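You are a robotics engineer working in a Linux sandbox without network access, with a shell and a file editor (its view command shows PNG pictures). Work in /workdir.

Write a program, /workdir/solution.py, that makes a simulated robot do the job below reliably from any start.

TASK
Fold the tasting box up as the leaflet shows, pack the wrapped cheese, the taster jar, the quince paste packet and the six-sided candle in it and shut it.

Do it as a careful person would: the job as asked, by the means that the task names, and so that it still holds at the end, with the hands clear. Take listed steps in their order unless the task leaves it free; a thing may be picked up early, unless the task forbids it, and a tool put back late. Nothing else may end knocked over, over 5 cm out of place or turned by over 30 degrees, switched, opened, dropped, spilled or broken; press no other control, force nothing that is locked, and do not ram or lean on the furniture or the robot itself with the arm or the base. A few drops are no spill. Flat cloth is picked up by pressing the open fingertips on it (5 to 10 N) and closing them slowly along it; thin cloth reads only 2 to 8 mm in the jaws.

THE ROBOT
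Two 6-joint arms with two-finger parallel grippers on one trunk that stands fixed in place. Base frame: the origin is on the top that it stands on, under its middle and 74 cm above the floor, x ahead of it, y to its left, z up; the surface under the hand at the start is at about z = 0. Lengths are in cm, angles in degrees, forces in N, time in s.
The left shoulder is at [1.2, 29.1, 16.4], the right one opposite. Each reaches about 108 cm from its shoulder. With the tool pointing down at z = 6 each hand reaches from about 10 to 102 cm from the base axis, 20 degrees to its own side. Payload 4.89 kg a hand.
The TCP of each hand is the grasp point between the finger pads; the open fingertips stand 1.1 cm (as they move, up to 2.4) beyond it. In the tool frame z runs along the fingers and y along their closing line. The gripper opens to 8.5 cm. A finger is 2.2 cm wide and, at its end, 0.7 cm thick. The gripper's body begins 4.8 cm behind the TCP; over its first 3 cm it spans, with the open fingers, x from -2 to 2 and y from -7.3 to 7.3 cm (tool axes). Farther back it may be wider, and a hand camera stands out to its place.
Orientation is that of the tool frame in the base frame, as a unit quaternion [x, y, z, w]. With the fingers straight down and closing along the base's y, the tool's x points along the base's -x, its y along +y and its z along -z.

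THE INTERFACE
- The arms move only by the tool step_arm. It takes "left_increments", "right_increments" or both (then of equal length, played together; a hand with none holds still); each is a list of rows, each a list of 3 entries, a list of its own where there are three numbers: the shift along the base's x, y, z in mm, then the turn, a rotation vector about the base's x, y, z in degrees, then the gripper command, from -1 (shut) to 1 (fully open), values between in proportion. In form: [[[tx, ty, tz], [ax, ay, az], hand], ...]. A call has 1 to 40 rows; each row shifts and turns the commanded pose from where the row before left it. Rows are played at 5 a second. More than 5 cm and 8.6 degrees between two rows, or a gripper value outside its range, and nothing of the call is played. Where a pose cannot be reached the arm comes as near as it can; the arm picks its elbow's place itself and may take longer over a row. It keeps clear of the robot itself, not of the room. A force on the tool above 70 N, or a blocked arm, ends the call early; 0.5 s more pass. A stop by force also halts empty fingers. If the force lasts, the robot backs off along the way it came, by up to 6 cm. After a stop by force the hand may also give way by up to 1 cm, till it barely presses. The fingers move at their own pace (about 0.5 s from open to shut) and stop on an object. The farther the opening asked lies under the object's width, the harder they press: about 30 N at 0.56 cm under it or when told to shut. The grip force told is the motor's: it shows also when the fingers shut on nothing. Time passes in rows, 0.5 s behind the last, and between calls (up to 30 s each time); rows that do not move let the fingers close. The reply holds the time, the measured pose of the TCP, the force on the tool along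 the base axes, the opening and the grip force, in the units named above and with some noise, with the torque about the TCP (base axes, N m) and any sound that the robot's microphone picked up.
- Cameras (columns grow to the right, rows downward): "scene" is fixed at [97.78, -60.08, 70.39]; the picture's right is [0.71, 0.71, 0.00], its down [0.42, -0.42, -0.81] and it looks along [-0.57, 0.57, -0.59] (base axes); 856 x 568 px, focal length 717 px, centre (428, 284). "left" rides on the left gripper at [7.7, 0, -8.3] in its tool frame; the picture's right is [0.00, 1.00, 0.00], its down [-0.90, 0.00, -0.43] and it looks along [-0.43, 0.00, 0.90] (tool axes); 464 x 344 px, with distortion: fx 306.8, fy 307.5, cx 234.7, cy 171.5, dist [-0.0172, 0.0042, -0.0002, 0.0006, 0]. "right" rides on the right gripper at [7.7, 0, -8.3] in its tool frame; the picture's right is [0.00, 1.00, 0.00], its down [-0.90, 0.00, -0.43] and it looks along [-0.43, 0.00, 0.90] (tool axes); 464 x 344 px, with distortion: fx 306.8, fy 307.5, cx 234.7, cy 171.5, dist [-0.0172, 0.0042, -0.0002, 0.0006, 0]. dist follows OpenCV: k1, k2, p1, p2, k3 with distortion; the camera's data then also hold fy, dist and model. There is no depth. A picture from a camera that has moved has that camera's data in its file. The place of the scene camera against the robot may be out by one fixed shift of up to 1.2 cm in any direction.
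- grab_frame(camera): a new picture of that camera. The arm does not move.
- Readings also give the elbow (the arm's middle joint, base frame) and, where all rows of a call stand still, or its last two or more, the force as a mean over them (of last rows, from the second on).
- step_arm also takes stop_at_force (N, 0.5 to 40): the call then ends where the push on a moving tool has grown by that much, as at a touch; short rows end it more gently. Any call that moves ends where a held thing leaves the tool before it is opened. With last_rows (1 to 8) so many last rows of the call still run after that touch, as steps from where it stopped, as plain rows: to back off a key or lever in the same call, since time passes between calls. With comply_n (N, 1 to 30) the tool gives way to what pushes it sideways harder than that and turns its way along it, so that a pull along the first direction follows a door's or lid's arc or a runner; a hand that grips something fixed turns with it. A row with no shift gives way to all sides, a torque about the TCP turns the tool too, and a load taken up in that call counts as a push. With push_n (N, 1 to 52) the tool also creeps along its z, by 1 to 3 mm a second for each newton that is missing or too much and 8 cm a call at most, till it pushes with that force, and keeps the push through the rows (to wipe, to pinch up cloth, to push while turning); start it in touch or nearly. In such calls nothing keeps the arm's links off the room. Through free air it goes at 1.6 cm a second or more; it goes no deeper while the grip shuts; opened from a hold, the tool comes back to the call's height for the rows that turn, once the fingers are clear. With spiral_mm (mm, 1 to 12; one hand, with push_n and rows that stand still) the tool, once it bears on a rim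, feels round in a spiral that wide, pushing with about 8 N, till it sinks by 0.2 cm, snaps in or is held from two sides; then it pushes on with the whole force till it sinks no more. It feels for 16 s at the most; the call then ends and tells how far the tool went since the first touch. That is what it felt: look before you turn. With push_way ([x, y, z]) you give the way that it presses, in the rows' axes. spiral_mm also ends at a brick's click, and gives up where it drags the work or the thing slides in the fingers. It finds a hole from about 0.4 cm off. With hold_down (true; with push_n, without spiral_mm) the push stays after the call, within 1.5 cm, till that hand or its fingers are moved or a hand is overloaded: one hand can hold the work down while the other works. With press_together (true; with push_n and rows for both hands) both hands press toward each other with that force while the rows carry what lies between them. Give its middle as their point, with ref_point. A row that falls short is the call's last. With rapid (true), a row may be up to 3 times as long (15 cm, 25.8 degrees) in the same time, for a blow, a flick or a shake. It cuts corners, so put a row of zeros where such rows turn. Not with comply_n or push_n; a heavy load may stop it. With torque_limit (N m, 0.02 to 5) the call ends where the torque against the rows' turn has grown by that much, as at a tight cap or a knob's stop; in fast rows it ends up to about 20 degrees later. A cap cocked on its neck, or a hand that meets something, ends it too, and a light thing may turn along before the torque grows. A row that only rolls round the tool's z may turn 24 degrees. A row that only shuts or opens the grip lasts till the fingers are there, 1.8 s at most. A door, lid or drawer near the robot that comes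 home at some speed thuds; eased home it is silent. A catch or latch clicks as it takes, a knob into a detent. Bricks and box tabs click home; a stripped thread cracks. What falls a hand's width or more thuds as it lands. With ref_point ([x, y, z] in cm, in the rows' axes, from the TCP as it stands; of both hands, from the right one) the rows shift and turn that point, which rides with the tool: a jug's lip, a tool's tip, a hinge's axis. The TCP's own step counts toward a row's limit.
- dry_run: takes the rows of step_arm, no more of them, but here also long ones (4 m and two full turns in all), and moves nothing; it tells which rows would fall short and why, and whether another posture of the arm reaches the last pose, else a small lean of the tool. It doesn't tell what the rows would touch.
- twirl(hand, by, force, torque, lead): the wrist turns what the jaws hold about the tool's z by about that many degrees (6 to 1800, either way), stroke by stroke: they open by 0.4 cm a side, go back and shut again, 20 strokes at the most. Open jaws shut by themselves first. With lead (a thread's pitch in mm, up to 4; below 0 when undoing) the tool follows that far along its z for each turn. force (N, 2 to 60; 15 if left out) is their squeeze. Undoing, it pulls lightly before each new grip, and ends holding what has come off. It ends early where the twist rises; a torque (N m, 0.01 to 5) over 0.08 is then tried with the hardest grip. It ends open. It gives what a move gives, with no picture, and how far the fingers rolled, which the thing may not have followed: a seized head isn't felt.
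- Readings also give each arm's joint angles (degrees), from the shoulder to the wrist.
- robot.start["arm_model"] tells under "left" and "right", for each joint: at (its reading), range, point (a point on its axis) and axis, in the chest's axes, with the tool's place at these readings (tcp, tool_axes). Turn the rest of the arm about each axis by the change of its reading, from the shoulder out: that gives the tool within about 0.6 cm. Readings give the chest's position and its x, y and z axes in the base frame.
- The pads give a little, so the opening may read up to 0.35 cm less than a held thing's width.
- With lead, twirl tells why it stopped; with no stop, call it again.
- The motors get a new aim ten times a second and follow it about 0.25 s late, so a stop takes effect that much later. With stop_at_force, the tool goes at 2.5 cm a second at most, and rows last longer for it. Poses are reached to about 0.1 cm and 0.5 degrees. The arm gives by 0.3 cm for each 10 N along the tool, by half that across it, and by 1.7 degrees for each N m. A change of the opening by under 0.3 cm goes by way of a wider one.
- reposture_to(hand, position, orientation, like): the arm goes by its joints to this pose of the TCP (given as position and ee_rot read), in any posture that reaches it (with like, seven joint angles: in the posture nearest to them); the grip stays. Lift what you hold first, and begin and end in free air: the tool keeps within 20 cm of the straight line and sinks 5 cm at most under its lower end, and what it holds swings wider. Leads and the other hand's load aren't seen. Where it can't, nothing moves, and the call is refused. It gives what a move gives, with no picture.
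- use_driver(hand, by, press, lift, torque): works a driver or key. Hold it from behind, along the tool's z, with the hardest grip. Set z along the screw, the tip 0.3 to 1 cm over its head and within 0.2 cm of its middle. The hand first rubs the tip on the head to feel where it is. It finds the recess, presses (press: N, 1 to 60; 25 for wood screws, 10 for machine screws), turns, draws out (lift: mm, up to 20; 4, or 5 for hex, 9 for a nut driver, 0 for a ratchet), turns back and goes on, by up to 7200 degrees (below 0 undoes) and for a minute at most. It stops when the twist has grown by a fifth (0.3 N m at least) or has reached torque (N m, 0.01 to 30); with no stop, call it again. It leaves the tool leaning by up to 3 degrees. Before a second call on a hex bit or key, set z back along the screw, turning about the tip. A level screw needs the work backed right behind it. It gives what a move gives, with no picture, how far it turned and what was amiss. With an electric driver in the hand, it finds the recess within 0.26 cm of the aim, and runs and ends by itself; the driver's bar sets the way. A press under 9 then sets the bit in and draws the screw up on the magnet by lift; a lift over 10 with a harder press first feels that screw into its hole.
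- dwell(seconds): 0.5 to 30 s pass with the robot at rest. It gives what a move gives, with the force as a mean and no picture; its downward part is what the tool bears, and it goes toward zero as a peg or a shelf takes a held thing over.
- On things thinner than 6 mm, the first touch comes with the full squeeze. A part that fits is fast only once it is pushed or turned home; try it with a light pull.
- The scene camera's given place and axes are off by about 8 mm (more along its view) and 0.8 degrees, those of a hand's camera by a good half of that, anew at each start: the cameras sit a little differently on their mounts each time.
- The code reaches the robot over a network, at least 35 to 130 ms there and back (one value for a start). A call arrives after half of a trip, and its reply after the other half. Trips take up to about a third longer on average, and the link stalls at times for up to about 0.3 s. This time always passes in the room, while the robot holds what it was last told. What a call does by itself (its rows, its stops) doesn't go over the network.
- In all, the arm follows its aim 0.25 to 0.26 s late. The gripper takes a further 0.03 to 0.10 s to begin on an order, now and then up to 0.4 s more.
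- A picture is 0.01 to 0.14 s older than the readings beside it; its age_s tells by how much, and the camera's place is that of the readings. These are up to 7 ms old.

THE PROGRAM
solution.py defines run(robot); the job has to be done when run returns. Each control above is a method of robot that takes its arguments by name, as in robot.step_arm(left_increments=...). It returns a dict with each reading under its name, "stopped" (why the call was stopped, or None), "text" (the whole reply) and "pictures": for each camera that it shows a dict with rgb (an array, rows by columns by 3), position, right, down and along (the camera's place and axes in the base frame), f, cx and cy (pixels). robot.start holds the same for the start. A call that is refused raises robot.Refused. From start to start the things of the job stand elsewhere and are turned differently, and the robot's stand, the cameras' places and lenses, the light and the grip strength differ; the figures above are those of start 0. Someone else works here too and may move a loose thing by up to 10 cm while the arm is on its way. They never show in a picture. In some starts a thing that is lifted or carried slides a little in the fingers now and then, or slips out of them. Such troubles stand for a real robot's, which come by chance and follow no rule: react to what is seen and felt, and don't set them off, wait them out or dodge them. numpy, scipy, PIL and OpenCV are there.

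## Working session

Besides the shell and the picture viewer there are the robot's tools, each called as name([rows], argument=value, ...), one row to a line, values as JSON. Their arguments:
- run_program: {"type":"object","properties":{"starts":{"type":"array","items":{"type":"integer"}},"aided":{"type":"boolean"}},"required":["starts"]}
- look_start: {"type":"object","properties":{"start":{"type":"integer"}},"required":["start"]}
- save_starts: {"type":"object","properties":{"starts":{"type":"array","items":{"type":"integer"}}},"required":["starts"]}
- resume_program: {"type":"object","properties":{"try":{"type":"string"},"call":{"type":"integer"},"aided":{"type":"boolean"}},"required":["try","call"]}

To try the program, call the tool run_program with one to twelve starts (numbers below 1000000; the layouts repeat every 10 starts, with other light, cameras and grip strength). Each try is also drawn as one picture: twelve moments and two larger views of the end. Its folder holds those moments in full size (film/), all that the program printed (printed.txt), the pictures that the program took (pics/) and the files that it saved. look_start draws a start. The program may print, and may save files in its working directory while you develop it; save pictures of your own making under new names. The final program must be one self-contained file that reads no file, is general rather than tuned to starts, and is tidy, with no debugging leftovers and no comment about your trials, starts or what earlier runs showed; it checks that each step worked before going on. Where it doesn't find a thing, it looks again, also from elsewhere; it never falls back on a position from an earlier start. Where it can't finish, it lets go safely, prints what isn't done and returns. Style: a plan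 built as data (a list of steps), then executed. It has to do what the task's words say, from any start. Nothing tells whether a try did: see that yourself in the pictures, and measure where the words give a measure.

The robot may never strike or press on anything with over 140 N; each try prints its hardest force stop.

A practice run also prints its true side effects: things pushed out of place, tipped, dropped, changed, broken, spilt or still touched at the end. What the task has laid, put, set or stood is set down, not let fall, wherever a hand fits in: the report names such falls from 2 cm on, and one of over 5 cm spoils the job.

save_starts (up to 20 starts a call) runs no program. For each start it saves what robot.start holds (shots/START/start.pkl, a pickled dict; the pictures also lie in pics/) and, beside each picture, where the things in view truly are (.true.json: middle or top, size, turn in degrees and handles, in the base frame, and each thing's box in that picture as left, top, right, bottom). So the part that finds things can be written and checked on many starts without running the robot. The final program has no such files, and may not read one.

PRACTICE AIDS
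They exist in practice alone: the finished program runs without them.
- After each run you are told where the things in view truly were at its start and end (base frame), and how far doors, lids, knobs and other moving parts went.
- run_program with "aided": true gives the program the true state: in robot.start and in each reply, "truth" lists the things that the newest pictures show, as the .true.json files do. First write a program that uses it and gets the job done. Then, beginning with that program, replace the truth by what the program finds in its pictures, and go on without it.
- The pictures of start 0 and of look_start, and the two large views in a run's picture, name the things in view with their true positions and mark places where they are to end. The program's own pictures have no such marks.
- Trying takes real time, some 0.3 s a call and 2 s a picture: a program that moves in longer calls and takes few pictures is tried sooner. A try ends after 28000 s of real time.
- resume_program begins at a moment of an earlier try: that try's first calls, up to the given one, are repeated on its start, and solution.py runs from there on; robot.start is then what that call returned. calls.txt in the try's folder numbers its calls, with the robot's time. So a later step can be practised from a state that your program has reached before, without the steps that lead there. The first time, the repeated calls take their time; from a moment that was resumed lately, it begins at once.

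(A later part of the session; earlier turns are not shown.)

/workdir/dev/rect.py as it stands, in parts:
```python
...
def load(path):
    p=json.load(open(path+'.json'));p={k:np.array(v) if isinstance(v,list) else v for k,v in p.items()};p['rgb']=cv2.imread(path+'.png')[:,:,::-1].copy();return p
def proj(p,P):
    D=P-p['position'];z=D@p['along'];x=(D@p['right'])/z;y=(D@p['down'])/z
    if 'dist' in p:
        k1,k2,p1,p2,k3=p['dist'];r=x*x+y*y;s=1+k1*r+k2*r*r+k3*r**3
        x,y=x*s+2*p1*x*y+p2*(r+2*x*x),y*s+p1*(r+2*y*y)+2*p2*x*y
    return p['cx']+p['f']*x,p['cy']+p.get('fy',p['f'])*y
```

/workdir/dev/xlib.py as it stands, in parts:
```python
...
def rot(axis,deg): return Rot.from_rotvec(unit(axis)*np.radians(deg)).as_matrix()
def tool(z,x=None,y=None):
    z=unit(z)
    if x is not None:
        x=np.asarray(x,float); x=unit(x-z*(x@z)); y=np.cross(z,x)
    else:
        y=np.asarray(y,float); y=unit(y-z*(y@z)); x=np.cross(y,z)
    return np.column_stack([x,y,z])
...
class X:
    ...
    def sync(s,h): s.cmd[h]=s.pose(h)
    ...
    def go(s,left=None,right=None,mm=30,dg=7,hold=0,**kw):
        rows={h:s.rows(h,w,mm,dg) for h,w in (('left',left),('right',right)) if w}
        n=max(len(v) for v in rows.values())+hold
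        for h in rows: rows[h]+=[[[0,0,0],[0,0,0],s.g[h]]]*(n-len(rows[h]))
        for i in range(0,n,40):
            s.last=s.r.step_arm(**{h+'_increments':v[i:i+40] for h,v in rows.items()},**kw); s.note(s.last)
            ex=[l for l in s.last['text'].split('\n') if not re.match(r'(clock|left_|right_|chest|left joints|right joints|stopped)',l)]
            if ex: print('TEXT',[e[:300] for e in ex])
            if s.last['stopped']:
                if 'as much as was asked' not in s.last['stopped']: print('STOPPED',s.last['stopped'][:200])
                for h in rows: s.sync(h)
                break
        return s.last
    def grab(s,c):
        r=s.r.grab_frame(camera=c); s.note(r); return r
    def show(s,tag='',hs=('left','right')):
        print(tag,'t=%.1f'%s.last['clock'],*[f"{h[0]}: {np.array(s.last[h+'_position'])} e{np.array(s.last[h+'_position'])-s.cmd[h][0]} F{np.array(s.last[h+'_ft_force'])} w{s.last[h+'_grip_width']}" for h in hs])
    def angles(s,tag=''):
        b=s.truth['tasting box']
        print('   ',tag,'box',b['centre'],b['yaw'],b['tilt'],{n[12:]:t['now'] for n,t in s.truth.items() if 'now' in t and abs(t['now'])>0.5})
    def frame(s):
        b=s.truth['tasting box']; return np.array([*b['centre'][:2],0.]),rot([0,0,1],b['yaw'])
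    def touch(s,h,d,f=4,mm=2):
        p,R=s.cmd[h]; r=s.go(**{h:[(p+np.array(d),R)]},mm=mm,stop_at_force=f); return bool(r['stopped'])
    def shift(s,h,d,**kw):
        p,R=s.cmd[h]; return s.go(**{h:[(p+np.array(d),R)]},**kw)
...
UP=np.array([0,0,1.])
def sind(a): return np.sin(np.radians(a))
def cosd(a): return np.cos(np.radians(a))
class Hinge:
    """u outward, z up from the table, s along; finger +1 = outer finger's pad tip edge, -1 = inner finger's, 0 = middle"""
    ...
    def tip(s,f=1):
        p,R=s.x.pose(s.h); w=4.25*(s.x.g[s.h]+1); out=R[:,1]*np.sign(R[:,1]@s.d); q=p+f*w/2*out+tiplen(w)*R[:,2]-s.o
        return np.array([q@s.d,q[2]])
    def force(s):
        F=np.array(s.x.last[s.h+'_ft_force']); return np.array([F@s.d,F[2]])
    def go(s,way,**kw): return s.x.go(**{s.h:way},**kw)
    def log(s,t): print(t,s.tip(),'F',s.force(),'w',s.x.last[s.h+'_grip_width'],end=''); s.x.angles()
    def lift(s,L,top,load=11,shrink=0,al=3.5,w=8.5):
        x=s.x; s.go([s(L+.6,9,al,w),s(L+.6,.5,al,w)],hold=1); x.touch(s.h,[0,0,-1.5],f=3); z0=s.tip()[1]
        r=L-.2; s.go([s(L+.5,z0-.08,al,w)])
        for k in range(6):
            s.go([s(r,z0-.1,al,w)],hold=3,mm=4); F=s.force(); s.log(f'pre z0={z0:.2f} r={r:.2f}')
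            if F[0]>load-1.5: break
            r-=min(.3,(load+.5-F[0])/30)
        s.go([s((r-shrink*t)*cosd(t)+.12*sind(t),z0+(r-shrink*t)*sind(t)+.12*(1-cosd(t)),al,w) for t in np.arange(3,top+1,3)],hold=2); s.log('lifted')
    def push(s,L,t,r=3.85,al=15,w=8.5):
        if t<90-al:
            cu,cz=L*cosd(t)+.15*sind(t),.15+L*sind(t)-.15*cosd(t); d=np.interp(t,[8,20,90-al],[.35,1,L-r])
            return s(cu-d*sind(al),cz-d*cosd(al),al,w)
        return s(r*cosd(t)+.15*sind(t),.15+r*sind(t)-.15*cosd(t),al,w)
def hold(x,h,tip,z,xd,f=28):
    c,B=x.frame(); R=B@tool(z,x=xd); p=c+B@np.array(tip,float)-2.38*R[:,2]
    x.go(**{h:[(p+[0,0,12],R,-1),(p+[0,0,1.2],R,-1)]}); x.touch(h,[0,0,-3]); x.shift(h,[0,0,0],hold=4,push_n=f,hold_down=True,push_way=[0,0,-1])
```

```bash
cd /workdir; cat dev/e9.py; cut -c1-170 runs/013_start5/printed.txt | head -40; cat runs/016_start5/calls.txt | head -14 | cut -c1-200
```

```text
def run(robot):
    T0=time.time()
    x=X(robot); c,B=x.frame()
    def P(tip,z,xd,g=-1,L=2.38):
        R=B@tool(z,x=xd); return (c+B@np.array(tip,float)-L*R[:,2],R,g)
    zl=[.2,-np.sin(.6),-np.cos(.6)]; dn=[0,0,-1]
    x.go(left=[P([5,16,22],zl,[-1,0,0])],right=[P([10,-22,25],dn,[-1,0,0])])
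    x.go(left=[P([2,1,2],zl,[-1,0,0])]); x.touch('left',[0,0,-3]); x.shift('left',[0,0,-.3],hold=1)
    x.shift('left',[-3,0,0],mm=5,hold=2); c,B=x.frame()
    x.shift('left',[0,0,0],hold=4,push_n=30,hold_down=True,push_way=[0,0,-1])
    x.grab('scene')
    Y=-5
    now=lambda: x.truth['tasting box right side']['now']
    for face,al0 in (('side',0),('side',2),('pad',3.5)):
        o,L,g,xd=(-4.25,1.1,1,[0,-1,0]) if face=='pad' else (1.1,2.38,-1,[-1,0,0])
        def F(u,zz,al=al0):
            a=np.radians(al); R=B@tool([-np.sin(a),0,-np.cos(a)],x=xd); out=B@[np.cos(a),0,-np.sin(a)]
            return (c+B@[9.12+u,Y,zz]+o*out-L*R[:,2],R,g)
        def tip():
            p,R=x.pose('right'); out=R[:,1 if face=='pad' else 0]; out=out*np.sign(out@B[:,0])
            return ((p-o*out+L*R[:,2]-c)@B-[9.12,0,0])[[0,2]]
        Fo=lambda: (np.array(x.last['right_ft_force'])@B)[[0,2]]
        x.go(right=[F(6,4)])
        for pre,roll in ((.25,0),(.4,0),(.55,0),(.4,15)):
            x.go(right=[F(5.8,.4)],hold=1); x.touch('right',[0,0,-2],f=3); z0=tip()[1]
            x.touch('right',B@[-2,0,0],f=4); u0,z1=tip()
            x.go(right=[F(u0,z0-.12),F(u0-pre,z0-.12)],hold=2); s=f'{face}{al0} pre{pre} roll{roll} z0={z0:.2f} z1={z1:.2f} u0={u0:.2f} a0={now()} F{Fo()} {tip()}'
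            r=u0-pre
            x.go(right=[F(r*np.cos(t),z0+r*np.sin(t),al0+roll*t/.21) for t in np.radians([3,6,9,12])],hold=2)
            print(s,'->',tip(),Fo(),now(),'gain %.2f'%(5.3*np.sin(np.radians(now()))-tip()[1]))
            x.go(right=[F(6.2,1.2)],hold=0)
    x.angles(); print('real',time.time()-T0)
side0 pre0.25 roll0 z0=0.02 z1=0.02 u0=5.25 a0=0.2 F[5.81 2.2 ] [5.24 0.01] -> [5.14 0.97] [ 8.09 -1.6 ] 10.8 gain 0.02
side0 pre0.4 roll0 z0=0.01 z1=0.02 u0=5.22 a0=0.8 F[11.53  0.4 ] [5.21 0.01] -> [5.08 0.97] [10.96 -2.  ] 11.3 gain 0.06
side0 pre0.55 roll0 z0=0.02 z1=0.05 u0=5.18 a0=0.3 F[11.77  0.4 ] [ 5.07 -0.  ] -> [4.92 1.02] [11.95 -1.5 ] 11.1 gain 0.00
side0 pre0.4 roll15 z0=0.02 z1=0.03 u0=5.04 a0=0.2 F[10.07  0.6 ] [5.03 0.04] -> [4.88 1.  ] [10.02 -1.8 ] 10.9 gain -0.00
side2 pre0.25 roll0 z0=0.10 z1=0.10 u0=5.16 a0=0.5 F[1.31 3.7 ] [5.05 0.07] -> [4.8  1.11] [0.42 0.7 ] 0.5 gain -1.06
side2 pre0.4 roll0 z0=0.10 z1=0.10 u0=5.43 a0=0.5 F[1.22 4.1 ] [5.11 0.06] -> [4.89 1.07] [-0.05 -0.1 ] 1.4 gain -0.94
side2 pre0.55 roll0 z0=0.09 z1=0.12 u0=5.04 a0=0.6 F[14.34 -0.1 ] [4.95 0.08] -> [4.82 0.99] [12.25 -1.9 ] 10.7 gain -0.01
side2 pre0.4 roll15 z0=0.12 z1=0.14 u0=4.96 a0=0.0 F[9.56 0.6 ] [4.95 0.09] -> [4.77 1.07] [11.02 -1.3 ] 10.5 gain -0.10
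pad3.5 pre0.25 roll0 z0=0.02 z1=0.02 u0=4.92 a0=0.6 F[6.97 0.  ] [4.88 0.  ] -> [4.78 0.95] [ 6.15 -2.1 ] 10.6 gain 0.03
pad3.5 pre0.4 roll0 z0=0.03 z1=-0.00 u0=4.90 a0=0.3 F[10.86  0.1 ] [ 4.86 -0.01] -> [4.74 1.  ] [10.6 -0.7] 11.3 gain 0.04
pad3.5 pre0.55 roll0 z0=0.03 z1=0.04 u0=4.88 a0=0.8 F[13.68 -0.4 ] [4.84 0.05] -> [4.69 1.  ] [14.4  0.1] 11.3 gain 0.04
pad3.5 pre0.4 roll15 z0=0.00 z1=0.00 u0=4.86 a0=1.1 F[11.58 -0.5 ] [4.81 0.11] -> [4.64 1.03] [ 8.04 -1.6 ] 10.6 gain -0.06
     box [46.1, -5.3, 0.2] 1.0 0 {}
real 191.88475036621094
1 3.2 s step_arm
2 6.4 s step_arm
3 8.3 s step_arm
4 9.9 s step_arm
5 10.0 s grab_frame
6 13.4 s step_arm
7 14.9 s step_arm
8 15.7 s step_arm
9 17.3 s step_arm
10 18.7 s step_arm
11 20.1 s step_arm
12 23.4 s step_arm
13 24.8 s step_arm
14 28.0 s step_arm
```

```bash
cd /workdir; ls runs/016_start5/film runs/016_start5/pics; sed -n 1,40p runs/016_start5/calls.txt | tr '\n' ';'
```

```text
runs/016_start5/film:
00_0s.png
01_10s.png
02_16s.png
03_33s.png
04_47s.png
05_57s.png
06_68s.png
07_75s.png
08_85s.png
09_96s.png
10_101s.png
11_101s.png

runs/016_start5/pics:
000_left.json
000_left.png
000_right.json
000_right.png
000_scene.json
000_scene.png
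006_scene.json
006_scene.png
033_scene.json
033_scene.png
047_scene.json
047_scene.png
059_scene.json
059_scene.png
1 3.2 s step_arm;2 6.4 s step_arm;3 8.3 s step_arm;4 9.9 s step_arm;5 10.0 s grab_frame;6 13.4 s step_arm;7 14.9 s step_arm;8 15.7 s step_arm;9 17.3 s step_arm;10 18.7 s step_arm;11 20.1 s step_arm;12 23.4 s step_arm;13 24.8 s step_arm;14 28.0 s step_arm;15 33.4 s step_arm;16 36.6 s step_arm;17 39.4 s step_arm;18 41.0 s step_arm;19 41.8 s step_arm;20 43.4 s step_arm;21 46.8 s step_arm;22 48.2 s step_arm;23 51.4 s step_arm;24 56.8 s step_arm;25 60.0 s step_arm;26 60.1 s grab_frame;27 62.3 s step_arm;28 67.7 s step_arm;29 69.5 s step_arm;30 70.7 s step_arm;31 72.1 s step_arm;32 75.3 s step_arm;33 80.7 s step_arm;34 82.5 s step_arm;35 83.7 s step_arm;36 85.1 s step_arm;37 85.2 s grab_frame;38 89.2 s step_arm;39 90.6 s step_arm;40 91.4 s step_arm;
```

View /workdir/runs/016_start5/film.png

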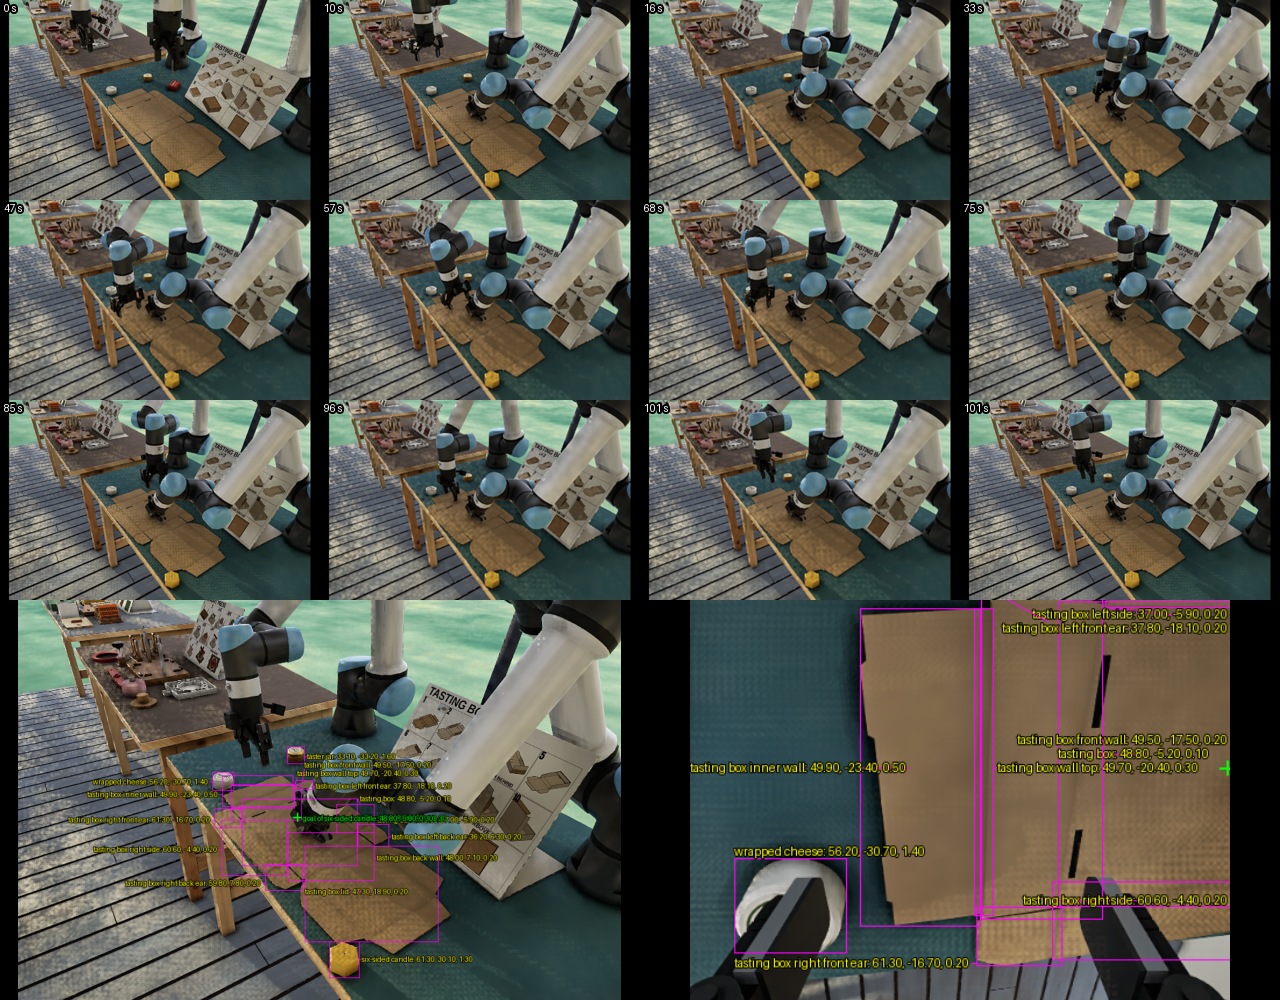

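```bash
cd /workdir; python -c "
from PIL import Image
a=Image.open('runs/016_start5/film/03_33s.png'); print(a.size)
W,H=a.size
b=Image.open('runs/016_start5/film/02_16s.png')
o=Image.new('RGB',(1400,700))
box=(int(W*.25),int(H*.2),int(W*.25)+int(H*.6),int(H*.8))
o.paste(b.crop(box).resize((700,700),Image.LANCZOS),(0,0)); o.paste(a.crop(box).resize((700,700),Image.LANCZOS),(700,0)); o.save('v/a.png')"
```

```text
(640, 400)
```

View /workdir/v/a.png

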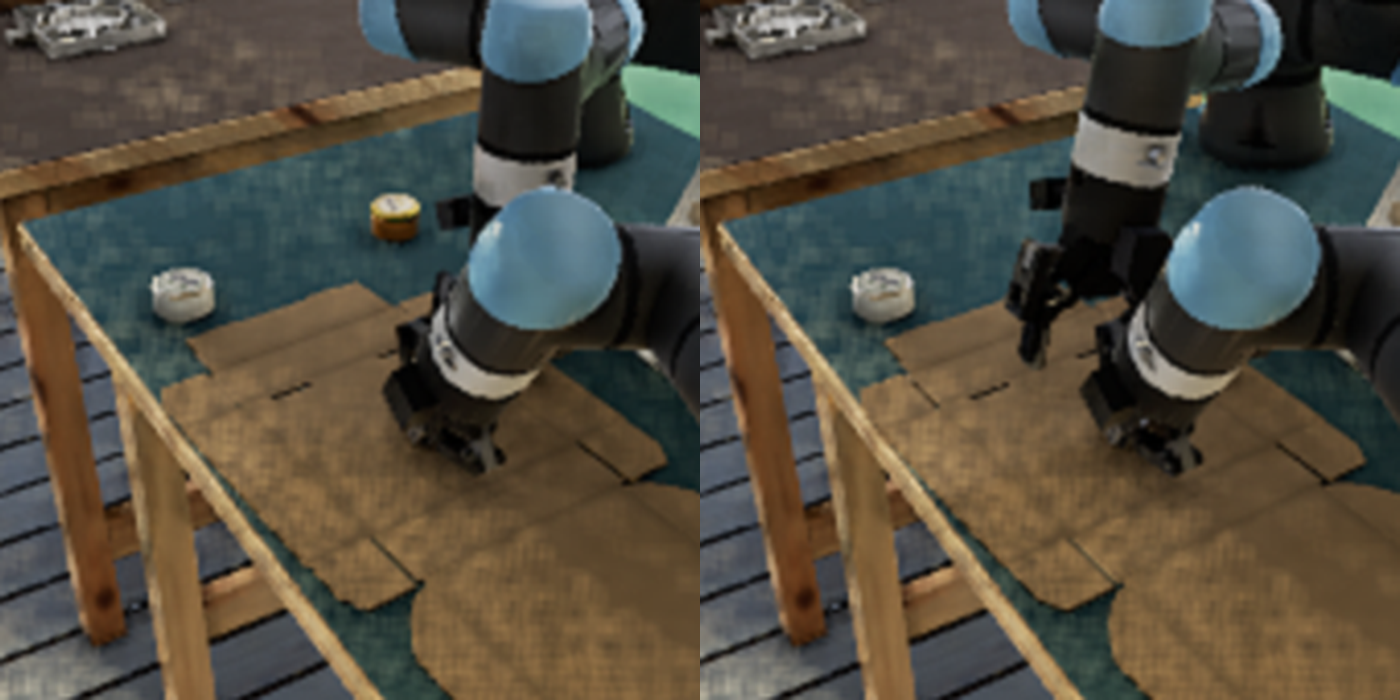

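```bash
cd /workdir; cat > dev/e12.py <<'EOF'
def run(robot):
    x=X(robot); dn=[0,0,-1]
    Rr=tool([0,cosd(-12),sind(-12)*-1],x=[0,0,1])
    x.go(left=[([58,16,22],tool(dn,x=[-1,0,0]),-1)],right=[([58,-20,24],Rr,1)],hold=3)
    x.show(); x.grab('right')
    x.go(left=[([58,16,22],tool(dn,x=[0,-1,0]),-1)],hold=3); x.show(); x.grab('right')
    x.go(left=[([58,16,22],tool(dn,x=[0,1,0]),1)],hold=5); x.show(); x.grab('right')
EOF
cat dev/xlib.py dev/e12.py > solution.py; cat dev/rect.py | head -30
```

```text
import json,numpy as np,cv2
def load(path):
    p=json.load(open(path+'.json'));p={k:np.array(v) if isinstance(v,list) else v for k,v in p.items()};p['rgb']=cv2.imread(path+'.png')[:,:,::-1].copy();return p
def proj(p,P):
    D=P-p['position'];z=D@p['along'];x=(D@p['right'])/z;y=(D@p['down'])/z
    if 'dist' in p:
        k1,k2,p1,p2,k3=p['dist'];r=x*x+y*y;s=1+k1*r+k2*r*r+k3*r**3
        x,y=x*s+2*p1*x*y+p2*(r+2*x*x),y*s+p1*(r+2*y*y)+2*p2*x*y
    return p['cx']+p['f']*x,p['cy']+p.get('fy',p['f'])*y
```

run_program(starts=[5])

```text
start 5: the program ran to its end; ended at 12 s after 6 calls; force stops 0; side effects: none; picture: runs/017_start5/film.png
truly, at the start (base frame, cm): tasting box middle [48.5, -5.1, 0.2], turned 3.0 degrees; wrapped cheese middle [56.2, -30.7, 1.4], turned 122.0 degrees; tasting box inside top [48.5, -4.9, 0.3], turned 3.0 degrees; taster jar middle [33.1, -33.2, 1.6], turned -99.0 degrees; quince paste packet middle [25.3, -18.0, 1.2], turned -149.0 degrees; six-sided candle middle [61.3, 30.1, 1.3], turned 149.0 degrees; tasting box right front ear middle [61.0, -16.6, 0.2], turned to -0.0 degrees (shut 90.0, open 0.0); tasting box inner wall middle [49.6, -23.3, 0.2], turned to -0.0 degrees (shut 90.0, open 0.0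); tasting box wall top middle [49.4, -20.4, 0.2], turned to -0.0 degrees (shut 90.0, open 0.0); tasting box front wall middle [49.2, -17.4, 0.2], turned to -0.0 degrees (shut 90.0, open 0.0); tasting box right lid wing middle [57.8, 20.0, 0.2], turned to 0.0 degrees (shut 90.0, open 0.0); tasting box lid middle [47.1, 19.0, 0.2], turned to 0.0 degrees (shut 90.0, open 0.0); tasting box right back ear middle [59.6, 7.8, 0.2], turned to 0.0 degrees (shut 90.0, open 0.0); tasting box back wall middle [47.8, 7.2, 0.2], turned to -0.0 degrees (shut 90.0, open 0.0); tasting box right side middle [60.3, -4.4, 0.2], turned to 0.0 degrees (shut 90.0, open 0.0); tasting box lid flap middle [46.4, 30.3, 0.2], turned to 0.0 degrees (shut 90.0, open 0.0)
truly, at the end (base frame, cm): tasting box middle [48.5, -5.1, 0.2], turned 3.0 degrees; wrapped cheese middle [56.2, -30.7, 1.4], turned 122.0 degrees; tasting box inside top [48.5, -4.9, 0.3], turned 3.0 degrees; taster jar middle [33.1, -33.2, 1.6], turned -99.0 degrees; quince paste packet middle [25.3, -18.0, 1.2], turned -149.0 degrees; six-sided candle middle [61.3, 30.1, 1.3], turned 149.0 degrees; tasting box right lid wing middle [57.8, 20.0, 0.2], turned to 0.0 degrees (shut 90.0, open 0.0); tasting box right back ear middle [59.6, 7.8, 0.2], turned to 0.0 degrees (shut 90.0, open 0.0); tasting box right front ear middle [61.0, -16.6, 0.2], turned to -0.0 degrees (shut 90.0, open 0.0); tasting box lid middle [47.1, 19.0, 0.2], turned to 0.0 degrees (shut 90.0, open 0.0); tasting box wall top middle [49.4, -20.4, 0.2], turned to -0.0 degrees (shut 90.0, open 0.0); tasting box inner wall middle [49.6, -23.3, 0.2], turned to -0.0 degrees (shut 90.0, open 0.0); tasting box front wall middle [49.2, -17.4, 0.2], turned to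 -0.0 degrees (shut 90.0, open 0.0); tasting box back wall middle [47.8, 7.2, 0.2], turned to -0.0 degrees (shut 90.0, open 0.0); tasting box lid flap middle [46.4, 30.3, 0.2], turned to 0.0 degrees (shut 90.0, open 0.0); tasting box right side middle [60.3, -4.4, 0.2], turned to 0.0 degrees (shut 90.0, open 0.0)
truly, parts that move: tasting box right front ear turns from 90 (shut) to 0 (open) degrees: -0 at the start, -0 to -0 on the way, -0 at the end; tasting box inner wall turns from 90 (shut) to 0 (open) degrees: -0 at the start, -0 to -0 on the way, -0 at the end; tasting box wall top turns from 90 (shut) to 0 (open) degrees: -0 at the start, -0 to -0 on the way, -0 at the end; tasting box front wall turns from 90 (shut) to 0 (open) degrees: -0 at the start, -0 to -0 on the way, -0 at the end; tasting box right lid wing turns from 90 (shut) to 0 (open) degrees: 0 at the start, 0 to 0 on the way, 0 at the end; tasting box lid turns from 90 (shut) to 0 (open) degrees: 0 at the start, 0 to 0 on the way, 0 at the end; tasting box right back ear turns from 90 (shut) to 0 (open) degrees: 0 at the start, 0 to 0 on the way, 0 at the end; tasting box back wall turns from 90 (shut) to 0 (open) degrees: -0 at the start, -0 to -0 on the way, -0 at the end
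 t=5.0 l: [57.93 16.07 22.07] e[-0.07  0.07  0.07] F[ 0.2 -0.3  0.7] w0.0 r: [ 57.96 -20.05  24.  ] e[-0.04 -0.05  0.  ] F[-0.6  0.3 -0.3] w8.5
 t=8.9 l: [57.98 16.03 21.96] e[-0.02  0.03 -0.04] F[-0.7  0.1 -0.4] w0.0 r: [ 57.95 -20.05  24.  ] e[-0.05 -0.05  0.  ] F[ 0.6 -0.1 -0.4] w8.5
TEXT ['left hand out of reach, approached as far as the arm can: row 11 (row 11: joint 6 at its end (1 is at the shoulder); short by 0.1 cm and 4.0 degrees)']
 t=11.8 l: [58.04 16.11 21.97] e[ 0.04  0.11 -0.03] F[ 0.6  0.3 -0.5] w8.5 r: [ 57.95 -20.05  24.  ] e[-0.05 -0.05  0.  ] F[-0.2 -0.5  0.8] w8.5
```

```bash
cd /workdir; ls runs/017_start5/pics; cat > dev/hv.py <<'EOF'
import sys; sys.path.insert(0,'dev')
from rect import *
import glob
fs=sorted(glob.glob('runs/017_start5/pics/*_right.png'))[1:]
out=[]
for f in fs:
    p=load(f[:-4]); s=22
    X,Z=np.meshgrid(np.arange(-13*s,13*s)/s,np.arange(-26*s,4*s)/s)
    P=np.stack([58+X,16+0*X,22-Z],-1); u,v=proj(p,P)
    im=cv2.remap(p['rgb'],u.astype('f4'),v.astype('f4'),cv2.INTER_CUBIC)
    im=(255*(im/255)**.55).astype('u1')
    for k in range(-12,13,2):
        cv2.line(im,((k+13)*s,0),((k+13)*s,30*s),(255,255,0) if k==0 else (0,160,255),1); cv2.putText(im,str(k),((k+13)*s+2,12),0,.4,(255,0,0))
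    for k in range(-26,4,2):
        cv2.line(im,(0,(k+26)*s),(26*s,(k+26)*s),(255,255,0) if k==0 else (0,160,255),1); cv2.putText(im,str(k),(2,(k+26)*s-2),0,.4,(255,0,0))
    out.append(im)
cv2.imwrite('v/a.png',np.hstack(out)[:,:,::-1])
EOF
python dev/hv.py
```

```text
000_left.json
000_left.png
000_right.json
000_right.png
000_scene.json
000_scene.png
002_right.json
002_right.png
005_right.json
005_right.png
008_right.json
008_right.png
```

View /workdir/v/a.png

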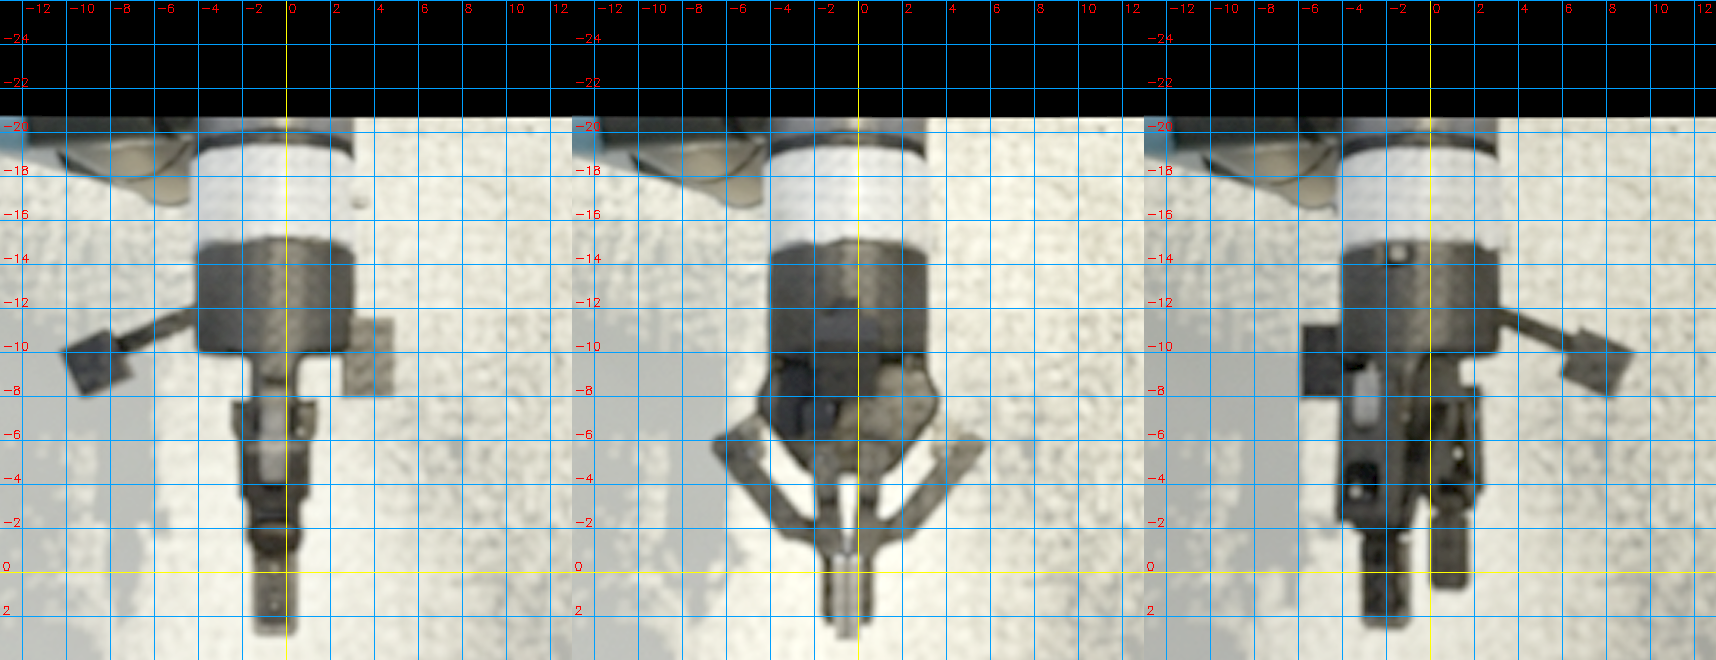

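```bash
cd /workdir
python - <<'EOF'
s=open('dev/xlib.py').read()
a=s.index("def hold(x,h,tip")
s=s[:a]+'''def hold(x,h,tip,z,xd,f=35):
    c,B=x.frame(); R=B@tool(z,x=xd); p=c+B@np.array(tip,float)-2.38*R[:,2]
    x.go(**{h:[(p+[0,0,12],R,-1),(p+[0,0,1.2],R,-1)]}); x.touch(h,[0,0,-3]); x.shift(h,[0,0,0],hold=6,push_n=f,hold_down=True,push_way=[0,0,-1],comply_n=2); x.show('held',(h,))
'''
open('dev/xlib.py','w').write(s)
EOF
cat > dev/e13.py <<'EOF'
def run(robot):
    x=X(robot); print({k:robot.start[k] for k in robot.start if 'force' in k or 'torque' in k or 'position' in k})
    x.shift('right',[1,0,0]); x.shift('right',[0,-6,14]); x.shift('left',[0,0,5])
    x.grab('scene')
    hold(x,'left',[0,2,.3],[0,-.57,-.82],[-1,0,0],f=35)
    for sg,top in ((-1,160),(1,160)):
        H=Hinge(x,'right',[9.12*sg,-4],[sg,0],[0,-1])
        H.lift(5.35,36); x.show(); print(x.last['right_wrist_torque'])
        H.go([H(6.2,5,8),H(6.2,1,15)]); H.log('free')
        H.go([H.push(5.3,t) for t in range(12,61,4)])
        H=Hinge(x,'right',[9.12*sg,-5.5],[sg,0],[0,-1])
        H.go([H.push(5.3,t) for t in range(60,top+1,5)],hold=2); H.log('over')
        H.go([H.push(5.3,t) for t in range(top,60,-10)]+[H(3,8,5)],hold=1); H.log('rest')
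    x.grab('scene')
EOF
cat dev/xlib.py dev/e13.py > solution.py
```

```text
(no output)
```

resume_program(try="016_start5", call=20, aided=true)

```text
start 5: the program ran to its end; ended at 101 s after 27 calls; force stops 1, the hardest at 70 N; side effects: tasting box is still touched; picture: runs/018_start5/film.png
truly, at the start (base frame, cm): tasting box middle [48.5, -5.1, 0.2], turned 3.0 degrees; wrapped cheese middle [56.2, -30.7, 1.4], turned 122.0 degrees; tasting box inside top [48.5, -4.9, 0.3], turned 3.0 degrees; taster jar middle [33.1, -33.2, 1.6], turned -99.0 degrees; quince paste packet middle [25.3, -18.0, 1.2], turned -149.0 degrees; six-sided candle middle [61.3, 30.1, 1.3], turned 149.0 degrees; tasting box right front ear middle [61.0, -16.6, 0.2], turned to -0.0 degrees (shut 90.0, open 0.0); tasting box inner wall middle [49.6, -23.3, 0.2], turned to -0.0 degrees (shut 90.0, open 0.0); tasting box wall top middle [49.4, -20.4, 0.2], turned to -0.0 degrees (shut 90.0, open 0.0); tasting box front wall middle [49.2, -17.4, 0.2], turned to -0.0 degrees (shut 90.0, open 0.0); tasting box right lid wing middle [57.8, 20.0, 0.2], turned to 0.0 degrees (shut 90.0, open 0.0); tasting box lid middle [47.1, 19.0, 0.2], turned to 0.0 degrees (shut 90.0, open 0.0); tasting box right back ear middle [59.6, 7.8, 0.2], turned to 0.0 degrees (shut 90.0, open 0.0); tasting box back wall middle [47.8, 7.2, 0.2], turned to -0.0 degrees (shut 90.0, open 0.0); tasting box right side middle [60.3, -4.4, 0.2], turned to 0.0 degrees (shut 90.0, open 0.0); tasting box lid flap middle [46.4, 30.3, 0.2], turned to 0.0 degrees (shut 90.0, open 0.0)
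truly, at the end (base frame, cm): tasting box middle [49.1, -5.0, 0.1], turned 5.0 degrees; wrapped cheese middle [56.2, -30.7, 1.4], turned 122.0 degrees; tasting box inside top [49.1, -4.9, 0.3], turned 5.0 degrees; taster jar middle [33.1, -33.2, 1.6], turned -99.0 degrees; six-sided candle middle [61.3, 30.1, 1.3], turned 149.0 degrees; tasting box back wall middle [48.0, 7.2, 0.2], turned to 0.1 degrees (shut 90.0, open 0.0); tasting box right side middle [60.9, -4.0, 0.2], turned to 0.1 degrees (shut 90.0, open 0.0); tasting box left side middle [37.5, -6.1, 1.0], turned to 19.2 degrees (shut 90.0, open 0.0); tasting box right front ear middle [62.0, -16.2, 0.2], turned to 0.3 degrees (shut 90.0, open 0.0); tasting box front wall middle [50.3, -17.3, 0.2], turned to 0.6 degrees (shut 90.0, open 0.0); tasting box left back ear middle [36.4, 6.1, 1.0], turned to 0.2 degrees (shut 90.0, open 0.0); tasting box right back ear middle [59.8, 8.2, 0.2], turned to 0.2 degrees (shut 90.0, open 0.0); tasting box wall top middle [50.5, -20.3, 0.2], turned to -0.1 degrees (shut 90.0, open 0.0); tasting box inner wall middle [50.8, -23.2, 0.2], turned to -0.0 degrees (shut 90.0, open 0.0); tasting box left front ear middle [38.6, -18.3, 1.0], turned to 0.0 degrees (shut 90.0, open 0.0); tasting box lid middle [47.0, 19.0, 0.2], turned to -0.1 degrees (shut 90.0, open 0.0)
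truly, parts that move: tasting box right front ear turns from 90 (shut) to 0 (open) degrees: -0 at the start, -0 to 0.3 on the way, 0.3 at the end; tasting box inner wall turns from 90 (shut) to 0 (open) degrees: -0 at the start, -0 to -0 on the way, -0 at the end; tasting box wall top turns from 90 (shut) to 0 (open) degrees: -0 at the start, -0.1 to -0 on the way, -0.1 at the end; tasting box front wall turns from 90 (shut) to 0 (open) degrees: -0 at the start, -0 to 0.6 on the way, 0.6 at the end; tasting box right lid wing turns from 90 (shut) to 0 (open) degrees: 0 at the start, 0 to 0 on the way, 0 at the end; tasting box lid turns from 90 (shut) to 0 (open) degrees: 0 at the start, -0.1 to 0 on the way, -0.1 at the end; tasting box right back ear turns from 90 (shut) to 0 (open) degrees: 0 at the start, 0 to 0.2 on the way, 0.2 at the end; tasting box back wall turns from 90 (shut) to 0 (open) degrees: -0 at the start, -0 to 0.1 on the way, 0.1 at the end
 hardest at 70 N']
TEXT ['stops so far: 1, the hardest at 70 N']
held t=52.5 l: [48.33 -1.75  2.32] e[-0.02  0.05 -0.15] F[-1.8  0.3 35.5] w0.07
TEXT ['stops so far: 1, the hardest at 70 N']
TEXT ['stops so far: 1, the hardest at 70 N']
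TEXT ['stops so far: 1, the hardest at 70 N']
TEXT ['stops so far: 1, the hardest at 70 N']
pre z0=0.02 r=5.15 [5.34 0.01] F [6.6 4. ] w 8.5     box [48.8, -5.1, 0.2] 4.0 0 {}
TEXT ['stops so far: 1, the hardest at 70 N']
pre z0=0.02 r=4.99 [5.33 0.02] F [10.13  2.3 ] w 8.54     box [48.8, -5.1, 0.2] 4.0 0 {}
TEXT ['stops so far: 1, the hardest at 70 N']
lifted [4.15 2.97] F [0.43 0.2 ] w 8.51     box [48.8, -5.1, 0.1] 4.0 0 {'left side': 5.8}
 t=64.2 l: [48.36 -1.75  2.32] e[ 0.01  0.05 -0.15] F[-1.   0.  34.7] w0.07 r: [40.   -9.72  4.32] e[-0.05  0.   -0.  ] F[-0.4 -0.4  0.2] w8.51
[-0.04, 0.02, -0.02]
TEXT ['stops so far: 1, the hardest at 70 N']
free [6.25 1.03] F [-0.66 -0.1 ] w 8.51     box [48.8, -5.1, 0.1] 4.0 0 {'left side': 5.8}
TEXT ['stops so far: 1, the hardest at 70 N']
TEXT ['stops so far: 1, the hardest at 70 N']
over [-3.56  1.62] F [ 0.52 -0.2 ] w 8.55     box [49.2, -5.0, 0.1] 5.0 0 {'left side': 19.2, 'front wall': 0.6}
TEXT ['stops so far: 1, the hardest at 70 N']
rest [3.05 7.92] F [0.26 0.3 ] w 8.55     box [49.2, -5.0, 0.1] 5.0 0 {'left side': 19.2, 'front wall': 0.6}
TEXT ['stops so far: 1, the hardest at 70 N']
TEXT ['stops so far: 1, the hardest at 70 N']
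TEXT ['stops so far: 1, the hardest at 70 N']
TEXT ['stops so far: 1, the hardest at 70 N']
pre z0=-0.23 r=5.15 [ 5.45 -0.33] F [11.89 -0.5 ] w 8.58     box [49.2, -5.0, 0.1] 5.0 0 {'left side': 19.2, 'front wall': 0.6}
TEXT ['stops so far: 1, the hardest at 70 N']
lifted [4.24 2.81] F [-0.32  1.5 ] w 8.52     box [49.2, -5.0, 0.1] 5.0 0 {'left side': 19.2, 'front wall': 0.6}
 t=87.6 l: [48.5  -1.69  2.32] e[ 0.15  0.11 -0.15] F[ 3.1  0.1 33.8] w0.14 r: [58.7  -8.22  4.16] e[ 0.   -0.04 -0.01] F[-0.4  0.9  1.5] w8.52
[0.02, -0.01, -0.01]
TEXT ['stops so far: 1, the hardest at 70 N']
free [6.19 1.  ] F [ 0.65 -0.2 ] w 8.52     box [49.2, -5.0, 0.1] 5.0 0 {'left side': 19.2, 'front wall': 0.6}
TEXT ['stops so far: 1, the hardest at 70 N']
TEXT ['stops so far: 1, the hardest at 70 N']
over [-3.58  1.6 ] F [-0.38  0.2 ] w 8.52     box [49.1, -5.0, 0.1] 5.0 0 {'left side': 19.2, 'front wall': 0.6}
TEXT ['stops so far: 1, the hardest at 70 N']
rest [3.   8.03] F [0.34 0.6 ] w 8.52     box [49.1, -5.0, 0.1] 5.0 0 {'left side': 19.2, 'front wall': 0.6}
```

```bash
cd /workdir; head -5 runs/018_start5/printed.txt | cut -c1-600; sed -i "s/|chest|left joints/|chest|stops so far|left joints/" dev/xlib.py
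```

```text
{'left_position': [48.74, -1.74, 2.38], 'left_ft_force': [-6.5, 1.9, 40.6], 'left_mean force': [-5.6, 1.9, 40.2], 'left_wrist_torque': [-0.23, -0.06, -0.04], 'left_grasp_force': 32.1, 'right_position': [59.37, -6.0, 1.32], 'right_ft_force': [14.5, 4.1, -2.2], 'right_mean force': [14.74, 3.51, -2.31], 'right_wrist_torque': [0.03, -0.08, -0.03], 'right_grasp_force': 1.0, 'chest position': [-0.0, 0.01, 16.39]}
TEXT ['stops so far: 1, the hardest at 70 N']
STOPPED stopped in row 7 (left hand): the force on the tool passed its limit at 70 N (the readings are from after the stop); the commanded pose is now the measured one
TEXT ['stops so far: 1, the hardest at 70 N']
TEXT ['stops so far: 1, the hardest at 70 N']
```

```bash
cd /workdir
python - <<'EOF'
s=open('dev/xlib.py').read()
a=s.index("    def lift(s,L,top,load"); b=s.index("    def push(s,L,t")
s=s[:a]+'''    def arc(s,r,t,z0=0,al=3.5,w=8.5): return s(r*cosd(t)+.1*sind(t),z0+r*sind(t)+.12*(1-cosd(t))-(.1 if t==0 else 0),al,w)
    def lift(s,L,mid=18,top=27,load=11,shrink=0,al=3.5,w=8.5):
        x=s.x; s.go([s(L+.6,9,al,w),s(L+.6,.5,al,w)],hold=1); x.touch(s.h,[0,0,-1.5],f=3); z0=s.tip()[1]
        r=L-.3; s.go([s(L+.5,z0-.05,al,w)])
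        for k in range(6):
            s.go([s.arc(r,0,z0)],hold=3,mm=4); F=s.force(); s.log(f'pre z0={z0:.2f} r={r:.2f}')
            if F[0]>load-1.5: break
            r-=min(.3,(load+.5-F[0])/30)
        s.go([s.arc(r-shrink*t,t,z0) for t in np.arange(3,mid+1,3)],hold=1); s.log('mid')
        s.go([s.arc(r-shrink*t,t,z0) for t in np.arange(mid+3,top+1,3)],hold=1); s.log('lifted')
        s.go([s(L+.7,r*sind(top),al,w),s(L+.7,.4,al,w),s(L+.5,z0,al,w)]); s.log('free')
        return r,z0
'''+s[b:]
s+='''
def free(x,h,dz=5):
    x.shift(h,[0,0,dz],hold=2); x.sync(h)
def drag(x,pts,Rs,c2,yaw2,f=10):
    c,B=x.frame(); yaw=np.degrees(np.arctan2(B[1,0],B[0,0]))
    def at(h,k,z):
        M=rot(UP,(yaw2-yaw)*k); R=M@B@Rs[h]
        return (c+(np.array([*c2,0])-c)*k+M@B@[*pts[h],z]-2.38*R[:,2],R,-1)
    x.go(**{h:[at(h,0,12),at(h,0,1)] for h in pts},hold=1)
    x.go(**{h:[at(h,0,.1)] for h in pts},mm=3,hold=2); x.show('down')
    n=int(max(np.linalg.norm(at(h,1,0)[0]-at(h,0,0)[0]) for h in pts)/.5)+1
    x.go(**{h:[at(h,k/n,.1) for k in range(1,n+1)] for h in pts},hold=2,push_n=f,push_way=[0,0,-1]); x.show('dragged'); x.angles()
    x.go(**{h:[(x.cmd[h][0]+[0,0,6],x.cmd[h][1])] for h in pts},hold=2); x.angles()
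    for h in pts: x.sync(h)
'''
open('dev/xlib.py','w').write(s)
EOF
cat > dev/e14.py <<'EOF'
def run(robot):
    x=X(robot); dn=[0,0,-1]
    x.go(left=[([52,20,26],tool(dn,x=[-1,0,0]),-1)],right=[([55,-25,22],tool(dn,x=[-1,0,0]),-1)])
    x.grab('scene')
    drag(x,{'left':(0,22),'right':(0,-7)},{h:tool(dn,x=[-1,0,0]) for h in ('left','right')},(46.3,-4),0)
    x.go(right=[([55,-25,20],tool(dn,x=[0,-1,0]),1)])
    x.grab('scene')
    hold(x,'left',[0,2,.3],[0,-.57,-.82],[-1,0,0],f=35)
    for sg,top in ((-1,160),(1,160)):
        H=Hinge(x,'right',[9.12*sg,-4.5],[sg,0],[0,-1])
        r,z0=H.lift(5.3)
        H.go([H.arc(r,t,z0) for t in range(0,31,3)],mm=5,hold=1); H.log('30')
        H.go([H.arc(np.interp(t,[30,70],[r,3.85]),t,z0,al=np.interp(t,[30,60],[3.5,15])) for t in range(33,71,4)],hold=1); H.log('70')
        H.go([H.push(5.3,t) for t in range(75,top+1,5)],hold=2); H.log('over')
        H.go([H.push(5.3,t) for t in range(top,60,-10)]+[H(3,8,5)],hold=1); H.log('rest')
    x.grab('scene')
EOF
cat dev/xlib.py dev/e14.py > solution.py
```

```text
(no output)
```

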